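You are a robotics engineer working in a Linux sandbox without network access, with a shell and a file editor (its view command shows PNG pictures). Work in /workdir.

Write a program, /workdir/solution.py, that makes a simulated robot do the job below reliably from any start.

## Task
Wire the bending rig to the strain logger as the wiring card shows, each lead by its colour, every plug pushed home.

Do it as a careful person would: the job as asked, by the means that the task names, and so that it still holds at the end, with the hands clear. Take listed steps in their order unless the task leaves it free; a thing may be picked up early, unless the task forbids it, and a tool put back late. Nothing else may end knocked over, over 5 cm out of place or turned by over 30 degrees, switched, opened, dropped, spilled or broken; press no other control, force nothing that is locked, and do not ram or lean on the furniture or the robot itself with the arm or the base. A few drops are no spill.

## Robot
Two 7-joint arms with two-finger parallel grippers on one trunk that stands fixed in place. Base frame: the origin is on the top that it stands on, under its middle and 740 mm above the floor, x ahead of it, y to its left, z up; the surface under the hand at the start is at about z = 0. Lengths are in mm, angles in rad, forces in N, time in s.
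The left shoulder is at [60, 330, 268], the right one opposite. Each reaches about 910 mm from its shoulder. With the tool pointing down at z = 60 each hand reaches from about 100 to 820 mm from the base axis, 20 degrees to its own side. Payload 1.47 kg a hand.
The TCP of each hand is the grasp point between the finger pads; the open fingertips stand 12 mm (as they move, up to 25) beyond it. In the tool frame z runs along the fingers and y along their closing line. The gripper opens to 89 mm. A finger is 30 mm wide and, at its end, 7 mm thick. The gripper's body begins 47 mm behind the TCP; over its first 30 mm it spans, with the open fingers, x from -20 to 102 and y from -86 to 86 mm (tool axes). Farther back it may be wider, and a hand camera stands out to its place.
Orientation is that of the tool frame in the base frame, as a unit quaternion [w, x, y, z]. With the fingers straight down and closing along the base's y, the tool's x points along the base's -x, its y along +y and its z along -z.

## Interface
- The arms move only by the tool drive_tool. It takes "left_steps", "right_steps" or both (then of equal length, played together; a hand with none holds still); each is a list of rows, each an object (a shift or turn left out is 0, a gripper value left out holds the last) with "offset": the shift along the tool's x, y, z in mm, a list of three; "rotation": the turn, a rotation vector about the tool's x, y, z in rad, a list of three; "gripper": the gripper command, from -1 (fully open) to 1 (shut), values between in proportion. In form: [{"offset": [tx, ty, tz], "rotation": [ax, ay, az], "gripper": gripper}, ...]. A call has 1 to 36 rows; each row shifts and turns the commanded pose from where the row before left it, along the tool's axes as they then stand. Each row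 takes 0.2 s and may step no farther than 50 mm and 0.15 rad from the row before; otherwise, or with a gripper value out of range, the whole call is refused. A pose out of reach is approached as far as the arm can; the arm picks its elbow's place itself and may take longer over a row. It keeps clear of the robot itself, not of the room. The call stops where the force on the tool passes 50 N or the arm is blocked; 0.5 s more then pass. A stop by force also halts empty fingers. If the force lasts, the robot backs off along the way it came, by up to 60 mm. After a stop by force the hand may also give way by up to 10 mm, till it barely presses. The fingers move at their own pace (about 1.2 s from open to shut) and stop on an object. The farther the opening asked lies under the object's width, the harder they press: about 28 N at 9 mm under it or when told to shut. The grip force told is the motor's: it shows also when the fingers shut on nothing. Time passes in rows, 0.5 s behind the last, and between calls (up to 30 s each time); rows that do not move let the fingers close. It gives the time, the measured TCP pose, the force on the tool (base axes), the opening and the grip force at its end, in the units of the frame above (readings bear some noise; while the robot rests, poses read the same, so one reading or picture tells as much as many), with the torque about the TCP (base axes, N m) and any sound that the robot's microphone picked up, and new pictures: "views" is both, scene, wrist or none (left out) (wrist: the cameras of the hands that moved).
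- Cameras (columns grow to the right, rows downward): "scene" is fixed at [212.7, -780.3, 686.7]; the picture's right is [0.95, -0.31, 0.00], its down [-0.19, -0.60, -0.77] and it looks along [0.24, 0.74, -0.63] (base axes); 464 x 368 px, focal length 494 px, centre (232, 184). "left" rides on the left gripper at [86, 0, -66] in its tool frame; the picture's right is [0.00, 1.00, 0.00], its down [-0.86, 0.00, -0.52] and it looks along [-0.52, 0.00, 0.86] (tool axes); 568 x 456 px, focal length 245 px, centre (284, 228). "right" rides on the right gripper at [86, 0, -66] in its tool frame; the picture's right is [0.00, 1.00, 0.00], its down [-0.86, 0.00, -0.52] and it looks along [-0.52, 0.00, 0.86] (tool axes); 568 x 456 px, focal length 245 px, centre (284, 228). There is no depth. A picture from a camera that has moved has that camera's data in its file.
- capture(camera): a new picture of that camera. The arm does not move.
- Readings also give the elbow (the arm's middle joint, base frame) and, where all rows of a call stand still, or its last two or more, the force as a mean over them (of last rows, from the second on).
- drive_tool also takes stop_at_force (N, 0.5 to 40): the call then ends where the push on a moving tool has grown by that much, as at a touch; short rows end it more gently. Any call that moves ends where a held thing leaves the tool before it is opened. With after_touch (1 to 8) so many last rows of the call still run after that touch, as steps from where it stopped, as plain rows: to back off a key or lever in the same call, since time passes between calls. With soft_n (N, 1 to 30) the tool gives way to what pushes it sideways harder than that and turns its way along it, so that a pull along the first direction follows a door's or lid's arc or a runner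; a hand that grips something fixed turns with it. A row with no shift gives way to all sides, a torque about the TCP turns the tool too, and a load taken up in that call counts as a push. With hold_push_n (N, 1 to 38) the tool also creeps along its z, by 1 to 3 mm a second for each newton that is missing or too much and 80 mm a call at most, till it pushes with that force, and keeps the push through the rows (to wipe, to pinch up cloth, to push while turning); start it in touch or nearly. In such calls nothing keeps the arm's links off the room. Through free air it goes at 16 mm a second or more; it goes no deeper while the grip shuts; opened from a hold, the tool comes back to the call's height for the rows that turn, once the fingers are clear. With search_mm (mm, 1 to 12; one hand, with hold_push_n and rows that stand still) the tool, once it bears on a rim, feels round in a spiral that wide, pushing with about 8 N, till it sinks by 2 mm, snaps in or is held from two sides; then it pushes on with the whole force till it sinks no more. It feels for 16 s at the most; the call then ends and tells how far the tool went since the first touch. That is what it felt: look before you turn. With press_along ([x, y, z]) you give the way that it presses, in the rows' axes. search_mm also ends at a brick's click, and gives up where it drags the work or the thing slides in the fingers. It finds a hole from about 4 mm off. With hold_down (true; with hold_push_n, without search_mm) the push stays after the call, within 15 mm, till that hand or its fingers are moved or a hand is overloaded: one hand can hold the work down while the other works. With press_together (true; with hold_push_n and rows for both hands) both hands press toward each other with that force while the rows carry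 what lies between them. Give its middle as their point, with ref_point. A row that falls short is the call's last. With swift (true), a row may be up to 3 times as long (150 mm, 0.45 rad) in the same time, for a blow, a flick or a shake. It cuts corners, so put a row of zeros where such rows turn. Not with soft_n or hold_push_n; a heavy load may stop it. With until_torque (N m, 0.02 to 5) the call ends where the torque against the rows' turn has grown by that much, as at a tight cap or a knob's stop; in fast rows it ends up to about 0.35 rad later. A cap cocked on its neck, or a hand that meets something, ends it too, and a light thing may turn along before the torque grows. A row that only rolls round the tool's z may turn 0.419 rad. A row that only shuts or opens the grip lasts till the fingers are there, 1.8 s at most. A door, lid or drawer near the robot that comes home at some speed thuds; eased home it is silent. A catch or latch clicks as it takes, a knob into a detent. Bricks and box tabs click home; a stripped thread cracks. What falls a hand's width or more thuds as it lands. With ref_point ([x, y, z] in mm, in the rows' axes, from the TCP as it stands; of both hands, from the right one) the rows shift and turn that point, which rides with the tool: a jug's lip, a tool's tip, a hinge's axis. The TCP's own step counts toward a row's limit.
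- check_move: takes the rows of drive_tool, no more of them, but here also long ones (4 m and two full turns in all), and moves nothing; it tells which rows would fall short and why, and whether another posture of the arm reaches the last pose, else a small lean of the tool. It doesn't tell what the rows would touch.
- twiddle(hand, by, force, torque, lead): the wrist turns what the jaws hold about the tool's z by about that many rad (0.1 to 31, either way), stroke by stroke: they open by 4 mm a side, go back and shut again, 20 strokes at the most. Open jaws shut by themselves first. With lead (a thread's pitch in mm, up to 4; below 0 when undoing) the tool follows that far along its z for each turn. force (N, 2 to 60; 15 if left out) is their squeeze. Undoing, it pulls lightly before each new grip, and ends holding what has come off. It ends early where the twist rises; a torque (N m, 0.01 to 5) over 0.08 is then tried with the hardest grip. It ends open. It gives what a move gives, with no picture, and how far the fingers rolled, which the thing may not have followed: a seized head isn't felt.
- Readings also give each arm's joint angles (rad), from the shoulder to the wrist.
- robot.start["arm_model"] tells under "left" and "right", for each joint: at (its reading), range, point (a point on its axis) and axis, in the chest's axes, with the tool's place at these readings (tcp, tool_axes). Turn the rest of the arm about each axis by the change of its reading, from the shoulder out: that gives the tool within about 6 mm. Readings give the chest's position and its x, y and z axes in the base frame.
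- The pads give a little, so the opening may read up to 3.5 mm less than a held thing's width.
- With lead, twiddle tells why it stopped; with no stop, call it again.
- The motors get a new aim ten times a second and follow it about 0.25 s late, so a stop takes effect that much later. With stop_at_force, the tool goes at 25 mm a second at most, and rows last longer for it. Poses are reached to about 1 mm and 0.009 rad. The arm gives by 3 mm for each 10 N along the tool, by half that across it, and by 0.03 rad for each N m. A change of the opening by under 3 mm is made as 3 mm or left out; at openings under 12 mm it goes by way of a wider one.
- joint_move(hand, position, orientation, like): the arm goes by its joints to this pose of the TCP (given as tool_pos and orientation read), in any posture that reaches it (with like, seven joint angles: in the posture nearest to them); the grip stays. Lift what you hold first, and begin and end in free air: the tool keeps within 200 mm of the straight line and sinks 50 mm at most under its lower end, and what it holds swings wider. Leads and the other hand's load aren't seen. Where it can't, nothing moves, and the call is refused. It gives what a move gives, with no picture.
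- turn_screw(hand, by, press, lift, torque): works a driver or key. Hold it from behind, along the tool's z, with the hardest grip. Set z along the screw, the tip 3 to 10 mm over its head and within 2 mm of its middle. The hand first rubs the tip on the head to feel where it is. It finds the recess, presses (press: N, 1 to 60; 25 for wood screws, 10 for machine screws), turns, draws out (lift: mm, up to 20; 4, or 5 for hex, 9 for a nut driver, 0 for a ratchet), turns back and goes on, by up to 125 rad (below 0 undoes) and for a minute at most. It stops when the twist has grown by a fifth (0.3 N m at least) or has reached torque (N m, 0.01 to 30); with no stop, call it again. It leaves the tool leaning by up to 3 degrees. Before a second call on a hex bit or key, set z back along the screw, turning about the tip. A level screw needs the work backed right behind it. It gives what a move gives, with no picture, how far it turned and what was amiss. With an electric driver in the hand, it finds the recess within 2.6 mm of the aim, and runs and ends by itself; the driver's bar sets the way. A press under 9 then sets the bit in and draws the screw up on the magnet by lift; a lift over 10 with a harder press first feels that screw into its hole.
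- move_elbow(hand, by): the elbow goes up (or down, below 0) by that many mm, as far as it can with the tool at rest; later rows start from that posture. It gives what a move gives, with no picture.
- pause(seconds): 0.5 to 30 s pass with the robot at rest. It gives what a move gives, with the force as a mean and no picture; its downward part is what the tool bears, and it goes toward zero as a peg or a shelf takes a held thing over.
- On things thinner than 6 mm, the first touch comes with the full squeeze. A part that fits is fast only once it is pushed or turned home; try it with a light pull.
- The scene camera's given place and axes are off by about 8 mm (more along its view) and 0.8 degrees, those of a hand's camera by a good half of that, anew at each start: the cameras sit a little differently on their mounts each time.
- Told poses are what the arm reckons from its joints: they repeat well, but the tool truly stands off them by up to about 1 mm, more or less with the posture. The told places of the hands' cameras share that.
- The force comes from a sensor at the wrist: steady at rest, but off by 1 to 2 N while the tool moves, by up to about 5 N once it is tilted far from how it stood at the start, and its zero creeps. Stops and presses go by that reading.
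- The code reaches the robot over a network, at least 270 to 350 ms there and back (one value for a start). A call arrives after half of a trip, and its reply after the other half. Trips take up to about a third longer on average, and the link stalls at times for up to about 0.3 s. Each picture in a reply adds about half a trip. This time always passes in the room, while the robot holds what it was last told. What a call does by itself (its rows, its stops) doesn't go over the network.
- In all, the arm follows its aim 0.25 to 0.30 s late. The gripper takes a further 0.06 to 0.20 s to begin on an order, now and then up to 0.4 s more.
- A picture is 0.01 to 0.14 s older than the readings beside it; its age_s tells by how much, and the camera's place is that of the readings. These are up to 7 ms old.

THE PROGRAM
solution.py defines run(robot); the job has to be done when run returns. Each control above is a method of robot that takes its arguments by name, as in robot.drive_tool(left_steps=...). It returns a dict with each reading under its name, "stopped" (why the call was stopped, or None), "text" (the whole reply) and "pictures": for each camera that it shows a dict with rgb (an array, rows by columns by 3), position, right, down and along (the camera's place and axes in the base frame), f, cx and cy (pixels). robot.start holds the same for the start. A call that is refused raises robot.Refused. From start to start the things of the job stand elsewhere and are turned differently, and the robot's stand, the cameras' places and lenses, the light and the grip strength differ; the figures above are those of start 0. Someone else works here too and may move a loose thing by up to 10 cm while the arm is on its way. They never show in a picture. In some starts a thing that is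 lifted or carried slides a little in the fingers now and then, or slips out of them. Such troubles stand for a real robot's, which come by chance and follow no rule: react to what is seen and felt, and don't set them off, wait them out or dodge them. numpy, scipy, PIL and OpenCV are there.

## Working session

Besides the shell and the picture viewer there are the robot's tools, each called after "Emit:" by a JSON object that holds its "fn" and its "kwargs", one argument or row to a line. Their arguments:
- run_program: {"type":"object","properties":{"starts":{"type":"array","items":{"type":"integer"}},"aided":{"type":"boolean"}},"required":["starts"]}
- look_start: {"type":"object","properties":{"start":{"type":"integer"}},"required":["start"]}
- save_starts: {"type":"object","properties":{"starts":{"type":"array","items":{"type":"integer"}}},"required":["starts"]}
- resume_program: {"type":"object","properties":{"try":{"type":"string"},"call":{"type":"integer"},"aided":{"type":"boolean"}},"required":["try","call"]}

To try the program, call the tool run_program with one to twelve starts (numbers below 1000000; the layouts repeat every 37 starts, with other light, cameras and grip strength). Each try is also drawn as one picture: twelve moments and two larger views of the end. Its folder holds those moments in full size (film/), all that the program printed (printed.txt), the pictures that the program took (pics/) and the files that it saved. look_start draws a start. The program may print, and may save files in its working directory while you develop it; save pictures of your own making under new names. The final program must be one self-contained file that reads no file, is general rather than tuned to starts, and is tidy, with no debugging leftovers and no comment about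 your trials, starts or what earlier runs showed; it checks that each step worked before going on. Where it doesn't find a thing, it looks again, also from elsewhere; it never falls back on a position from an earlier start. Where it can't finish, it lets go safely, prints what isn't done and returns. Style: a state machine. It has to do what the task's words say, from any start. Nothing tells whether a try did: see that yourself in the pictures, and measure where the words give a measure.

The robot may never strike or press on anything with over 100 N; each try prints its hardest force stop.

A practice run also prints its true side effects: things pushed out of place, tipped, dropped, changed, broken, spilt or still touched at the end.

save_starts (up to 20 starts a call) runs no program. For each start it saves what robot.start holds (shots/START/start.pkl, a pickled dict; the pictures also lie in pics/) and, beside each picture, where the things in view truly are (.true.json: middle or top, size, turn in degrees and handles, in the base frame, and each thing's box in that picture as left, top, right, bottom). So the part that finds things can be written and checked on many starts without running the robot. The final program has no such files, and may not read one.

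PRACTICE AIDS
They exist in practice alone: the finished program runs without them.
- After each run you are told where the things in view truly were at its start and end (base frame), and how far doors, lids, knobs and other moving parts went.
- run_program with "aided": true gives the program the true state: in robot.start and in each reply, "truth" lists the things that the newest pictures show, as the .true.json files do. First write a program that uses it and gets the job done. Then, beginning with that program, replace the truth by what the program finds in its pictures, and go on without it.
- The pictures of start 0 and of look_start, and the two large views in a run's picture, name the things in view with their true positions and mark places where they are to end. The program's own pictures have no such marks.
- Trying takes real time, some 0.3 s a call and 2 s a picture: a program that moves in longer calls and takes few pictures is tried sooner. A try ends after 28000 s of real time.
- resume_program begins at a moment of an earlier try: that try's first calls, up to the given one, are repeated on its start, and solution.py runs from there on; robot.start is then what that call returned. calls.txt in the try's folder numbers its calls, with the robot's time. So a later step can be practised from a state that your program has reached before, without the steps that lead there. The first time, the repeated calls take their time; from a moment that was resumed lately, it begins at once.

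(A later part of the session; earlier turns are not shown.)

View /workdir/runs/019_start2/film.png

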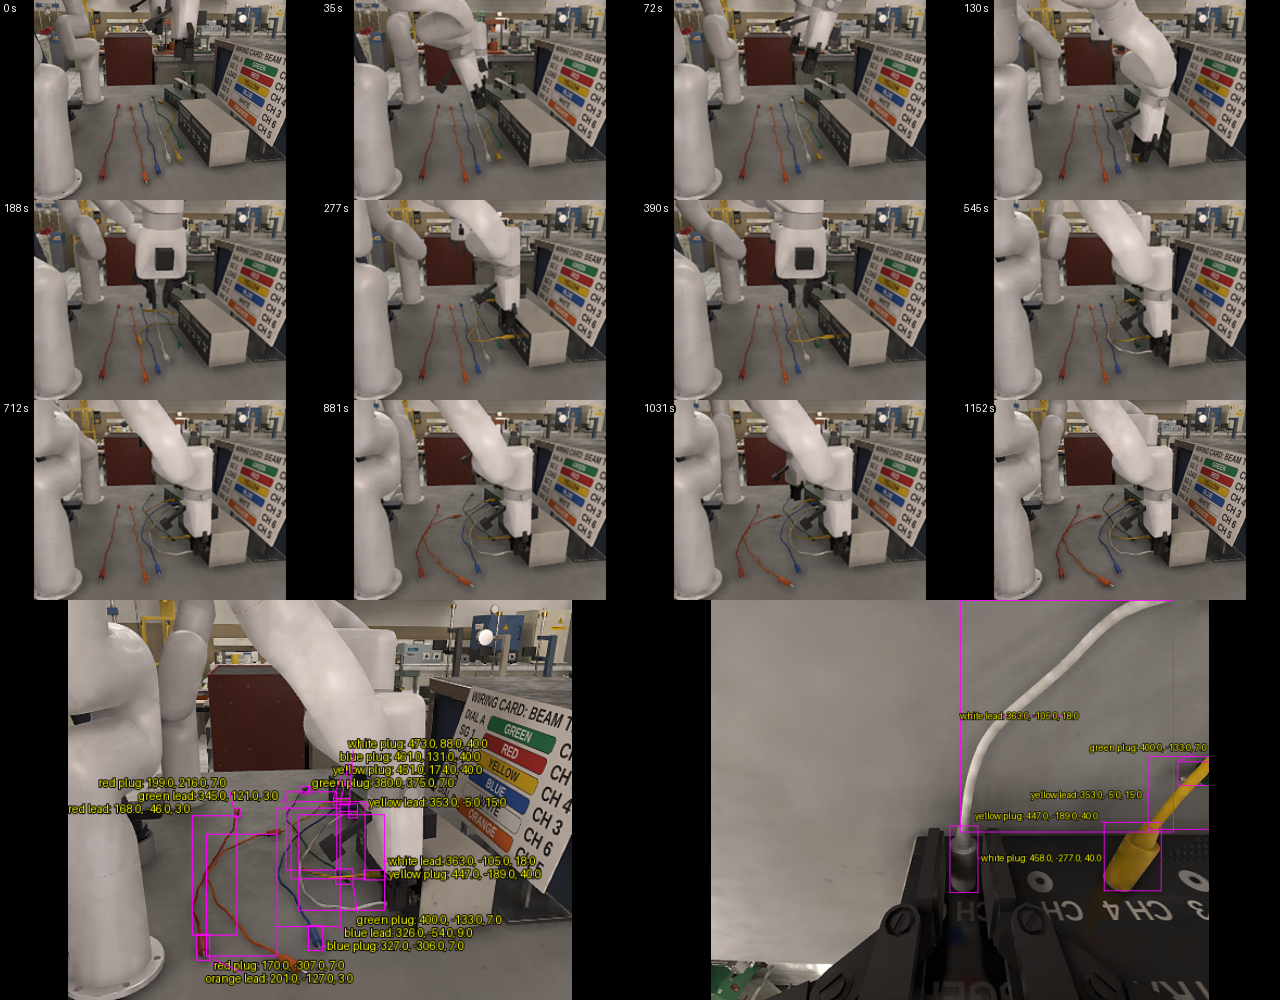

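```bash
cd /workdir && ls && wc -l parts/*.py
```

```text
ana.py
ba1.py
build.sh
dset.py
ed.py
exlib.py
lg.sh
lint.py
mkexp.py
mont.py
parts
pics
pv.py
runs
shots
solution.py
start0
summ.py
t_card.py
t_det.py
t_held.py
t_held2.py
t_held3.py
t_held4.py
t_insp.py
t_show.py
tmp
  176 parts/10_geometry.py
  269 parts/20_view.py
  256 parts/30_plugs.py
   93 parts/40_card.py
  221 parts/45_bench.py
  126 parts/50_arms.py
  523 parts/60_job.py
   49 parts/dev_collect.py
   26 parts/dev_ins.py
   17 parts/dev_ins2.py
   22 parts/dev_reach.py
   43 parts/dev_rec.py
 1821 total
```

```bash
cd /workdir && cat parts/0*.py parts/10_geometry.py parts/50_arms.py 2>/dev/null
```

```text
import itertools
from collections import Counter
from dataclasses import dataclass
from enum import Enum, auto
from functools import cached_property, lru_cache

import cv2
import numpy as np
from scipy.optimize import least_squares
from scipy.spatial.transform import Rotation

# Lengths are in mm, forces in N and angles in rad; deg() marks the exceptions.
deg = np.radians
UP = np.array([0.0, 0.0, 1.0])
HANDS = ("left", "right")
SIDE = {"left": 1.0, "right": -1.0}
OTHER = {"left": "right", "right": "left"}

SHOULDER = (60.0, 330.0)
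FOOT_RADIUS = 72.0      # of the column under each shoulder
FINGERTIP = 25.2        # from the TCP to the tips of the nearly shut fingers
FULL_OPENING = 89.0

SOCKETS = 6             # in one level row on the front of each instrument
SOCKET_PITCH = 44.0
SOCKET_HEIGHT = 40.0
LABEL_HEIGHT = 57.0
RING_RADIUS = 7.0
HOLE_RADIUS = 2.5

PLUG_RADIUS = 7.0       # a plug, measured from the middle of its barrel
BARREL_END = 15.2
PIN_TIP = 28.3
BOOT_END = 25.5
CORD_RADIUS = 2.0

# Solid blocks of the instruments: (depth from, depth to, half width, height).
BLOCKS = {
    "rig": ((0, 115, 146, 69), (30, 90, 140, 118), (29, 115, 18, 183)),
    "logger": ((0, 122, 151, 111),),
}


# ---------------------------------------------------------------- geometry

def heading(yaw):
    return np.stack([np.cos(yaw), np.sin(yaw), np.zeros_like(yaw)], axis=-1)


def leftward(yaw):
    return heading(yaw + np.pi / 2)


def wrap(angle):
    return (angle + np.pi) % (2 * np.pi) - np.pi


def turn(vector):
    return Rotation.from_rotvec(vector).as_matrix()


def tool_axes(yaw, lean=0.0):
    """Fingers down, hand camera looking toward yaw, fingertips swung that way by lean."""
    z = np.sin(lean) * heading(yaw) - np.cos(lean) * UP
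    y = leftward(yaw)
    return np.column_stack([np.cross(y, z), y, z])


@dataclass
class Pose:
    """A pose of the tool in the base frame."""
    pos: np.ndarray
    axes: np.ndarray

    @staticmethod
    def placing(tool_point, target, axes):
        return Pose(np.asarray(target, float) - axes @ tool_point, axes)

    def to_base(self, points):
        return np.asarray(points) @ self.axes.T + self.pos

    def to_tool(self, points):
        return (np.asarray(points) - self.pos) @ self.axes

    def shifted(self, by):
        return Pose(self.pos + by, self.axes)

    def at_height(self, z):
        return Pose(np.array([self.pos[0], self.pos[1], z]), self.axes)

    @property
    def yaw(self):
        return np.arctan2(-self.axes[0, 1], self.axes[1, 1])

    @property
    def lean(self):
        return np.arcsin(-self.axes[2, 0])

    def steps_to(self, goal, stride, swing=0.14, fewest=1):
        """Evenly spaced poses on the straight way to goal, which is the last of them."""
        rotation = Rotation.from_matrix(self.axes.T @ goal.axes).as_rotvec()
        shift = goal.pos - self.pos
        count = int(np.ceil(max(np.linalg.norm(shift) / stride, np.linalg.norm(rotation) / swing, fewest)))
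        return [Pose(self.pos + shift * k / count, self.axes @ turn(rotation * k / count))
                for k in range(1, count + 1)]


@dataclass(eq=False)
class Instrument:
    """The rig or the logger: the middle of its front and the way that plugs go in."""
    kind: str
    place: np.ndarray           # x, y, yaw
    labels: np.ndarray = None   # pictures of the print over the sockets

    @property
    def yaw(self):
        return self.place[2]

    @property
    def inward(self):
        return heading(self.yaw)

    def point(self, depth, left, height):
        depth, left, height = (np.asarray(v, float)[..., None] for v in (depth, left, height))
        return np.r_[self.place[:2], 0] + depth * self.inward + left * leftward(self.yaw) + height * UP

    @staticmethod
    def socket_offset(index):
        return ((SOCKETS - 1) / 2 - np.asarray(index)) * SOCKET_PITCH

    def socket(self, index):
        """Sockets count from the left, as one faces the front."""
        return self.point(0, self.socket_offset(index), SOCKET_HEIGHT)

    def local(self, points):
        return (points - np.r_[self.place[:2], 0]) @ np.column_stack([self.inward, leftward(self.yaw), UP])

    def corners(self):
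        return [np.array([self.point(*c) for c in itertools.product((near, far), (-half, half), (0, top))])
                for near, far, half, top in BLOCKS[self.kind]]

    def distance(self, points):
        q = self.local(points)
        return np.min([block_distance(q, (near, -half, -50), (far, half, top))
                       for near, far, half, top in BLOCKS[self.kind]], axis=0)


def block_distance(points, low, high):
    """Signed distance from an axis-aligned block."""
    beyond = np.maximum(np.asarray(low) - points, points - np.asarray(high))
    return np.linalg.norm(np.maximum(beyond, 0), axis=-1) + np.minimum(beyond.max(axis=-1), 0)


def gripper_blocks(opening):
    """The hand as (low, high) blocks in the tool frame: fingers, linkage, body, camera."""
    half = opening / 2
    drawn_back = 13.0 * (max(opening - 25, 0) / (FULL_OPENING - 25)) ** 2
    width = 55 + 0.35 * opening
    blocks = []
    for reach, thickness, start, end in ((15.2, 7, 17, FINGERTIP), (16, 14.3, -15, 17),
                                         (16, 20, -23, -15), (16, 29, -36, -23)):
        for inner in (half, -half - thickness):
            blocks.append(((-reach, inner, start - drawn_back), (reach, inner + thickness, end - drawn_back)))
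    return blocks + [((-17, -width, -47), (17, width, -35)), ((-25, -width, -77), (25, width, -47)),
                     ((-42, -width, -260), (42, width, -77)), ((42, -22, -115), (104, 22, -50))]


@lru_cache(maxsize=None)
def gripper_surface(opening):
    """Points all over the hand's blocks, in the tool frame."""
    faces = []
    for low, high in gripper_blocks(opening):
        ticks = [np.linspace(a, b, int((b - a) / 9) + 2) for a, b in zip(low, high)]
        points = np.stack(np.meshgrid(*ticks), axis=-1).reshape(-1, 3)
        faces.append(points[((points == low) | (points == high)).any(axis=1)])
    return np.concatenate(faces)


# ---------------------------------------------------------------- the arms

class Interrupted(Exception):
    """A move did not run as planned."""


def grip_command(opening):
    return float(np.clip(1 - 2 * opening / FULL_OPENING, -1, 1))


class Arms:
    """The robot's controls in terms of poses, with its latest readings."""

    MOST_ROWS = 36

    def __init__(self, robot):
        self.robot = robot
        self.readings = dict(robot.start)
        self.mounts = {hand: np.zeros(6) for hand in HANDS}
        self.heard = ""

    def call(self, control, **arguments):
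        reply = getattr(self.robot, control)(**arguments)
        self.readings.update(reply)
        self.heard += str(reply.get("heard") or "")
        return reply

    def pose(self, hand):
        w, x, y, z = self.readings[hand + "_orientation"]
        return Pose(np.array(self.readings[hand + "_tool_pos"], float), Rotation.from_quat([x, y, z, w]).as_matrix())

    def force(self, hand):
        return np.array(self.readings[hand + "_ft_force"], float)

    def opening(self, hand):
        return self.readings[hand + "_finger_gap"]

    def rows(self, ways, stride, swing=0.14):
        """Rows that take each hand through its poses, all hands reaching theirs together."""
        last = {hand: self.pose(hand) for hand in ways}
        rows = {hand: [] for hand in ways}
        for goals in zip(*ways.values()):
            count = max(len(last[hand].steps_to(goal, stride, swing)) for hand, goal in zip(ways, goals))
            for hand, goal in zip(ways, goals):
                for pose in last[hand].steps_to(goal, stride, swing, count):
                    rotation = Rotation.from_matrix(last[hand].axes.T @ pose.axes).as_rotvec()
                    rows[hand].append({"offset": last[hand].to_tool(pose.pos).tolist(), "rotation": rotation.tolist()})
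                    last[hand] = pose
        return rows

    def drive(self, rows, **options):
        """Plays the rows of one hand or both; returns why they were stopped, or None."""
        for first in range(0, max(map(len, rows.values())), self.MOST_ROWS):
            steps = {hand + "_steps": each[first:first + self.MOST_ROWS] for hand, each in rows.items()}
            stopped = self.call("drive_tool", **steps, **options)["stopped"]
            if stopped:
                return stopped
        return None

    def move(self, ways, stride=35.0, openings=None, **options):
        """A move through free air."""
        rows = self.rows(ways, stride)
        for hand, opening in (openings or {}).items():
            rows[hand][0]["gripper"] = grip_command(opening)
        stopped = self.drive(rows, **options)
        if stopped:
            raise Interrupted(stopped)

    def feel(self, hand, goal, gently, force=4.0):
        """Moves toward goal till something is touched, the last stretch gently; True if it was."""
        start = self.pose(hand)
        gap = goal.pos - start.pos
        stretch = unit(gap) * min(gently, np.linalg.norm(gap))
        rows = self.rows({hand: [goal.shifted(-stretch)]}, 5.0)[hand]
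        count = int(np.linalg.norm(stretch) / 1.5) + 1
        return bool(self.drive({hand: rows + [{"offset": (stretch @ goal.axes / count).tolist()}] * count},
                               stop_at_force=force))

    def search(self, hand, way, tip):
        """Feels for a hole with the tip of the held thing, pushing lightly; True if the tip sank in."""
        stopped = self.drive({hand: [{}] * 3}, hold_push_n=10, search_mm=6, ref_point=tip.tolist(),
                             press_along=(way @ self.pose(hand).axes).tolist())
        return "sank" in str(stopped)

    def push(self, hand, way, most, room):
        """Pushes harder step by step, till a snap is heard, the force is at its most or the room is used up.

        The arm sags as it pushes, so each step also rises, and gives way to what is felt from the side.
        """
        start, aim, force = self.pose(hand).pos, np.zeros(3), np.zeros(3)
        for _ in range(14):
            step = 2.5 * way + 0.8 * UP + np.clip(0.2 * (force - (force @ way) * way), -1, 1)
            stopped = self.drive({hand: [{"offset": (step @ self.pose(hand).axes / 2).tolist()}] * 2 + [{}]})
            force, went = self.force(hand), self.pose(hand).pos - start
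            aim = went if stopped else aim + step
            trace('  step', went @ way, force @ np.column_stack([way, np.cross(UP, way), UP]))
            if stopped or "snap" in self.heard or -force @ way > most or went @ way > room:
                break
        self.drive({hand: [{"offset": ((went - aim) @ self.pose(hand).axes / 3).tolist()}] * 3})
        return -force @ way

    def reaches(self, hand, way):
        rows = self.rows({hand: way}, 500.0, 1.5)[hand]
        return "would fall short" not in self.robot.check_move(**{hand + "_steps": rows})["text"]

    def grip(self, hand, opening):
        self.drive({hand: [{"gripper": grip_command(opening)}, {}]})
        return self.opening(hand)

    def look(self, hand):
        picture = self.call("capture", camera=hand)["pictures"][hand]
        return View(picture, self.pose(hand), self.opening(hand), self.mounts[hand])

    def raise_elbow(self, hand):
        if self.readings[hand + "_elbow"][2] < 440:
            trace('elbow', hand, self.readings[hand + "_elbow"])
            self.call("move_elbow", hand=hand, by=540 - self.readings[hand + "_elbow"][2])
            trace('elbow', hand, self.readings[hand + "_elbow"])

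    def unwind(self, hand, goal):
        """Goes to goal in the posture that leaves the wrist room to turn outward."""
        x, y, z, w = Rotation.from_matrix(goal.axes).as_quat().tolist()
        self.call("joint_move", hand=hand, position=goal.pos.tolist(), orientation=[w, x, y, z],
                  like=[0.9, -0.6, -0.3, 2.4, -0.2, 1.2, -2.2])
```

```bash
cd /workdir && cat parts/45_bench.py
```

```text
# ---------------------------------------------------------------- planning

GRIP_LEAN = deg(4)                          # keeps the hand's body off the logger
GRIP_POINT = np.array([-7.0, 0.0, 20.0])    # where the barrel's middle sits in the fingers
BOOT_GRIP_POINT = np.array([-32.5, 0.0, 18.0])  # the same, when they hold the boot behind it
CORD_SPAN = 500.0                           # the farthest that a lead's plugs may be drawn apart
CRUISE_HEIGHT = 110.0
GRIP_WIDTH = {"barrel": 2 * PLUG_RADIUS, "ends": 2 * BARREL_END, "cord": 2 * CORD_RADIUS}


@dataclass(eq=False)
class End:
    """One end of a lead and the socket that it belongs in."""
    colour: str
    instrument: Instrument
    socket: int
    hand: str               # the one on the instrument's side
    socketed: bool = False  # its pin is in the socket
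    home: bool = False      # and it is pushed all the way
    plug: Plug = None       # where it was last seen lying

    def seat(self):
        inward = self.instrument.inward
        return Plug(self.instrument.socket(self.socket) - BARREL_END * inward, inward)

    def gap(self, centre):
        """How far a plug with its middle there is from being home."""
        return (self.seat().centre - centre) @ self.instrument.inward


@dataclass(eq=False)
class Grasp:
    """A hold on a plug's barrel, on the barrel's two ends or on the cord behind it."""
    end: End
    kind: str
    hand: str
    pose: Pose
    opening: float
    cost: float
    plug: Plug = None       # in the tool frame, once it is held
    tries: int = 0          # to find the hole

    def pose_for(self, centre, yaw):
        """The pose that puts the held plug there, level."""
        lean = np.arctan2(self.plug.axis[2], -self.plug.axis[0])
        return Pose.placing(self.plug.centre, centre, tool_axes(yaw, lean))


def wrist_turn(hand, yaw):
    """The tool's yaw, counted from the middle of what that wrist can turn."""
    return wrap(yaw - SIDE[hand] * np.pi / 2)


def shoulder_distance(hand, points):
    return np.hypot(points[..., 0] - SHOULDER[0], points[..., 1] - SIDE[hand] * SHOULDER[1])


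def comfortable(hand, pose):
    """Whether the pose is well clear of the arm's joint limits and of its own column."""
    wrist, camera = shoulder_distance(hand, pose.to_base([(0, 0, -150), (100, 0, -80)]))
    return 180 < wrist < 720 and camera > 115 and abs(wrist_turn(hand, pose.yaw)) < deg(112)


class Bench:
    """What is known of the things on the table, and the choice of grasps among them."""

    def __init__(self):
        self.instruments = {}
        self.ends = []
        self.views = []
        self.missed = []    # grasps that did not work

    def partner(self, end):
        return next(other for other in self.ends if other.colour == end.colour and other is not end)

    def seated(self):
        return [end.seat() for end in self.ends if end.socketed]

    def lying(self, but):
        return [end.plug for end in self.ends if end.plug and end is not but]

    def free_sockets(self, instrument):
        return [end.socket for end in self.ends if end.instrument is instrument and not end.socketed]

    def solids(self):
        return ([block for each in self.instruments.values() for block in each.corners()]
                + [plug.corners() for plug in self.seated()])

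    def instrument_distance(self, points):
        return np.min([each.distance(points) for each in self.instruments.values()], axis=0, initial=999)

    @staticmethod
    def plug_clearance(pose, opening, plugs):
        if not plugs:
            return 999.0
        stations, radii = np.array([(-22, 4), (-10, 7.5), (-3, 7), (3, 7), (10, 7.5), (21, 1.5), (27, 1.5)]).T
        points = pose.to_tool([plug.along(stations) for plug in plugs])
        return min((block_distance(points, low, high) - radii).min() for low, high in gripper_blocks(opening))

    def clearance(self, pose, opening):
        """The room between the hand and all that is fixed: the instruments and the plugs in them."""
        return min(self.instrument_distance(pose.to_base(gripper_surface(round(opening)))).min(),
                   self.plug_clearance(pose, opening, self.seated()))

    def other_leads(self, colour, points):
        """Whether every view that shows a point has a lead of another colour there."""
        taken, shown = np.ones(points.shape[:-1], bool), np.zeros(points.shape[:-1], bool)
        for view in self.views:
            visible = view.sample(view.unhidden, points) > 0.99
            leads = np.any([view.sample(view.leads[other], points) > 0.3 for other in COLOURS if other != colour], 0)
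            taken &= leads | ~visible
            shown |= visible
        return taken & shown

    def clutter(self, colour, footprints):
        """For each footprint, the shares of it with other cords on the table and in the air."""
        points = footprints[:, :, None] * [1, 1, 0] + np.outer([3, 14, 22, 30, 38, 46], UP)
        taken = self.other_leads(colour, points)
        return taken[..., 0].mean(axis=1), taken[..., 1:].any(axis=-1).mean(axis=1)

    def rated(self, end, kind, options):
        """The options (hand, pose, opening, cost) that have room, as grasps, the best first."""
        grasps = []
        for hand, pose, opening, cost in options:
            if not comfortable(hand, pose) or min(self.clearance(pose.shifted(lift * UP), opening)
                                                  for lift in (0, 15, 30)) < 4:
                continue
            inside = [(x, y, FINGERTIP) for x in np.linspace(-15, 15, 11) for y in np.linspace(-0.5, 0.5, 9) * opening]
            low, high = self.clutter(end.colour, pose.to_base([inside]))
            crowding = max(2 - self.plug_clearance(pose, opening, self.lying(but=end)), 0)
            cost += (25 if kind == "cord" else 3) * low[0] + 10 * high[0] + 0.5 * crowding
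            cost += 2 * sum(miss.kind == kind and np.linalg.norm(miss.pose.pos - pose.pos) < 20 for miss in self.missed)
            grasps.append(Grasp(end, kind, hand, pose, opening, cost))
        return sorted(grasps, key=lambda grasp: grasp.cost)

    def barrel_grasps(self, end, hands=HANDS):
        """Grasps from which the plug can be pushed in: across the barrel, the camera behind it."""
        plug = end.plug
        axes = tool_axes(plug.yaw, GRIP_LEAN + np.clip(np.arcsin(plug.axis[2]), -0.4, 0.4))
        return self.rated(end, "barrel", [
            (hand, Pose.placing(GRIP_POINT + [along, aside, 0], plug.centre, axes), opening,
             cost + 0.1 * abs(along) + 1.5 * (hand != end.hand))
            for hand in hands for along in (0, -4)
            for opening, aside, cost in ((26, 0, 0), (23, 1.5, 0.1), (23, -1.5, 0.1), (20, 0, 0.3))])

    def end_grasps(self, end):
        """Grasps along the plug, for which the hand needs little room beside it."""
        return self.rated(end, "ends", [
            (hand, Pose.placing(np.array([aside, 0, FINGERTIP + 1]), end.plug.centre,
                                tool_axes(end.plug.yaw + way * np.pi / 2, deg(lean))), 42,
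             1 + 0.03 * abs(lean) + 0.05 * abs(aside) + (hand != end.hand))
            for hand in HANDS for way in (1, -1) for lean in (0, 12, 24, -12) for aside in (0, -6)])

    def cord_grasps(self, end):
        """Pinches of the cord where it shows plainly."""
        traces = [follow_cord(view, end.colour, end.plug, 280) for view in self.views]
        points, shown = max(traces, key=lambda found: found[1].mean() + found[1][:10].mean())
        options = []
        for k in range(5, len(points) - 3, 2):
            if shown[k - 3:k + 4].min() > 0.45 and shown[:k].mean() > 0.5:
                run = points[k - 3] - points[k + 3]
                middle = points[k - 2:k + 3].mean(axis=0) * [1, 1, 0]
                options += [(hand, Pose.placing(FINGERTIP * UP, middle, tool_axes(np.arctan2(run[1], run[0]) + flip)),
                             18, 2 + 0.02 * k + 0.3 * (hand != end.hand)) for hand in HANDS for flip in (0, np.pi)]
        return self.rated(end, "cord", options)

    def shut_in(self, end, seats):
        """Whether plugs in these seats would leave the hand no room to take that end's plug."""
        if min(seat.distance(end.plug.centre) for seat in seats) > 120:
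            return False
        return not any(self.plug_clearance(grasp.pose, grasp.opening, seats) > 5
                       for grasp in self.barrel_grasps(end) + self.end_grasps(end))

    def place_costs(self, end, centres, yaws):
        """How awkward it would be to take that end's plug by its barrel in each of these places."""
        centres = centres * [1, 1, 0] + PLUG_RADIUS * UP
        spots = np.array([(a, b) for a in np.linspace(-24, 24, 9) for b in np.linspace(-18, 18, 7)])
        low, high = self.clutter(end.colour, centres[:, None] + spots[:, :1] * heading(yaws)[:, None]
                                 + spots[:, 1:] * leftward(yaws)[:, None])
        shortfalls = [220 - shoulder_distance(end.hand, centres), 2 * (95 - self.instrument_distance(centres)),
                      170 - centres[:, 0], np.abs(centres[:, 1]) - 430, -SIDE[end.hand] * centres[:, 1],
                      *(2 * (36 - plug.distance(centres)) for plug in self.lying(but=end))]
        partner = self.partner(end)
        if partner.socketed:
            shortfalls.append(20 * (np.linalg.norm(centres - partner.seat().centre, axis=1) - CORD_SPAN + 30))
        return np.maximum(shortfalls, 0).sum(axis=0) + 50 * low + 120 * high

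    def partner_costs(self, end, moves):
        """The same for the lead's other plug, which the stiff cord takes along when this end is moved."""
        partner = self.partner(end)
        if not partner.plug:
            return 0.0
        return self.place_costs(partner, partner.plug.centre + moves * [0.3, 1, 0], np.full(len(moves), partner.plug.yaw))

    def free_place(self, end, near, yaw):
        """The best place nearby to lay that end's plug down."""
        moves = np.array([length * heading(deg(way)) for length in range(30, 160, 12) for way in range(0, 360, 15)])
        centres = near * [1, 1, 0] + moves + PLUG_RADIUS * UP
        costs = self.place_costs(end, centres, np.full(len(moves), yaw)) + 0.1 * np.linalg.norm(moves, axis=1)
        return centres[np.argmin(costs + 0.5 * np.maximum(moves[:, 0], 0) + 0.4 * self.partner_costs(end, moves))]

    def drags(self, grasp):
        """Poses to draw a pinched cord to, so that its plug trails to a better place, the best first."""
        end, partner = grasp.end, self.partner(grasp.end)
        moves = np.array([length * heading(deg(way)) for length in range(50, 220, 20) for way in range(0, 360, 15)])
        start = end.plug.centre * [1, 1, 0]
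        pinch = grasp.pose.pos * [1, 1, 0]
        slack = np.linalg.norm(start - pinch)
        trail = start - (pinch + moves)
        limp = pinch + moves + unit(trail) * np.minimum(np.linalg.norm(trail, axis=1, keepdims=True), slack)
        costs = (self.place_costs(end, limp, np.arctan2(trail[:, 1], trail[:, 0]))
                 + self.place_costs(end, start + moves, np.full(len(moves), end.plug.yaw))
                 + 0.7 * self.partner_costs(end, moves) + 0.15 * np.linalg.norm(moves, axis=1))
        if partner.socketed:
            stretch = np.linalg.norm(pinch + moves - partner.seat().centre, axis=1)
            costs[stretch > max(CORD_SPAN - slack - 40, np.linalg.norm(pinch - partner.seat().centre))] = np.inf
        goals = (grasp.pose.shifted(moves[k]) for k in np.argsort(costs) if np.isfinite(costs[k]))
        return (goal for goal in goals if all(comfortable(grasp.hand, pose) and self.clearance(pose, 20) > 4
                                              for pose in grasp.pose.steps_to(goal, 30)))
```

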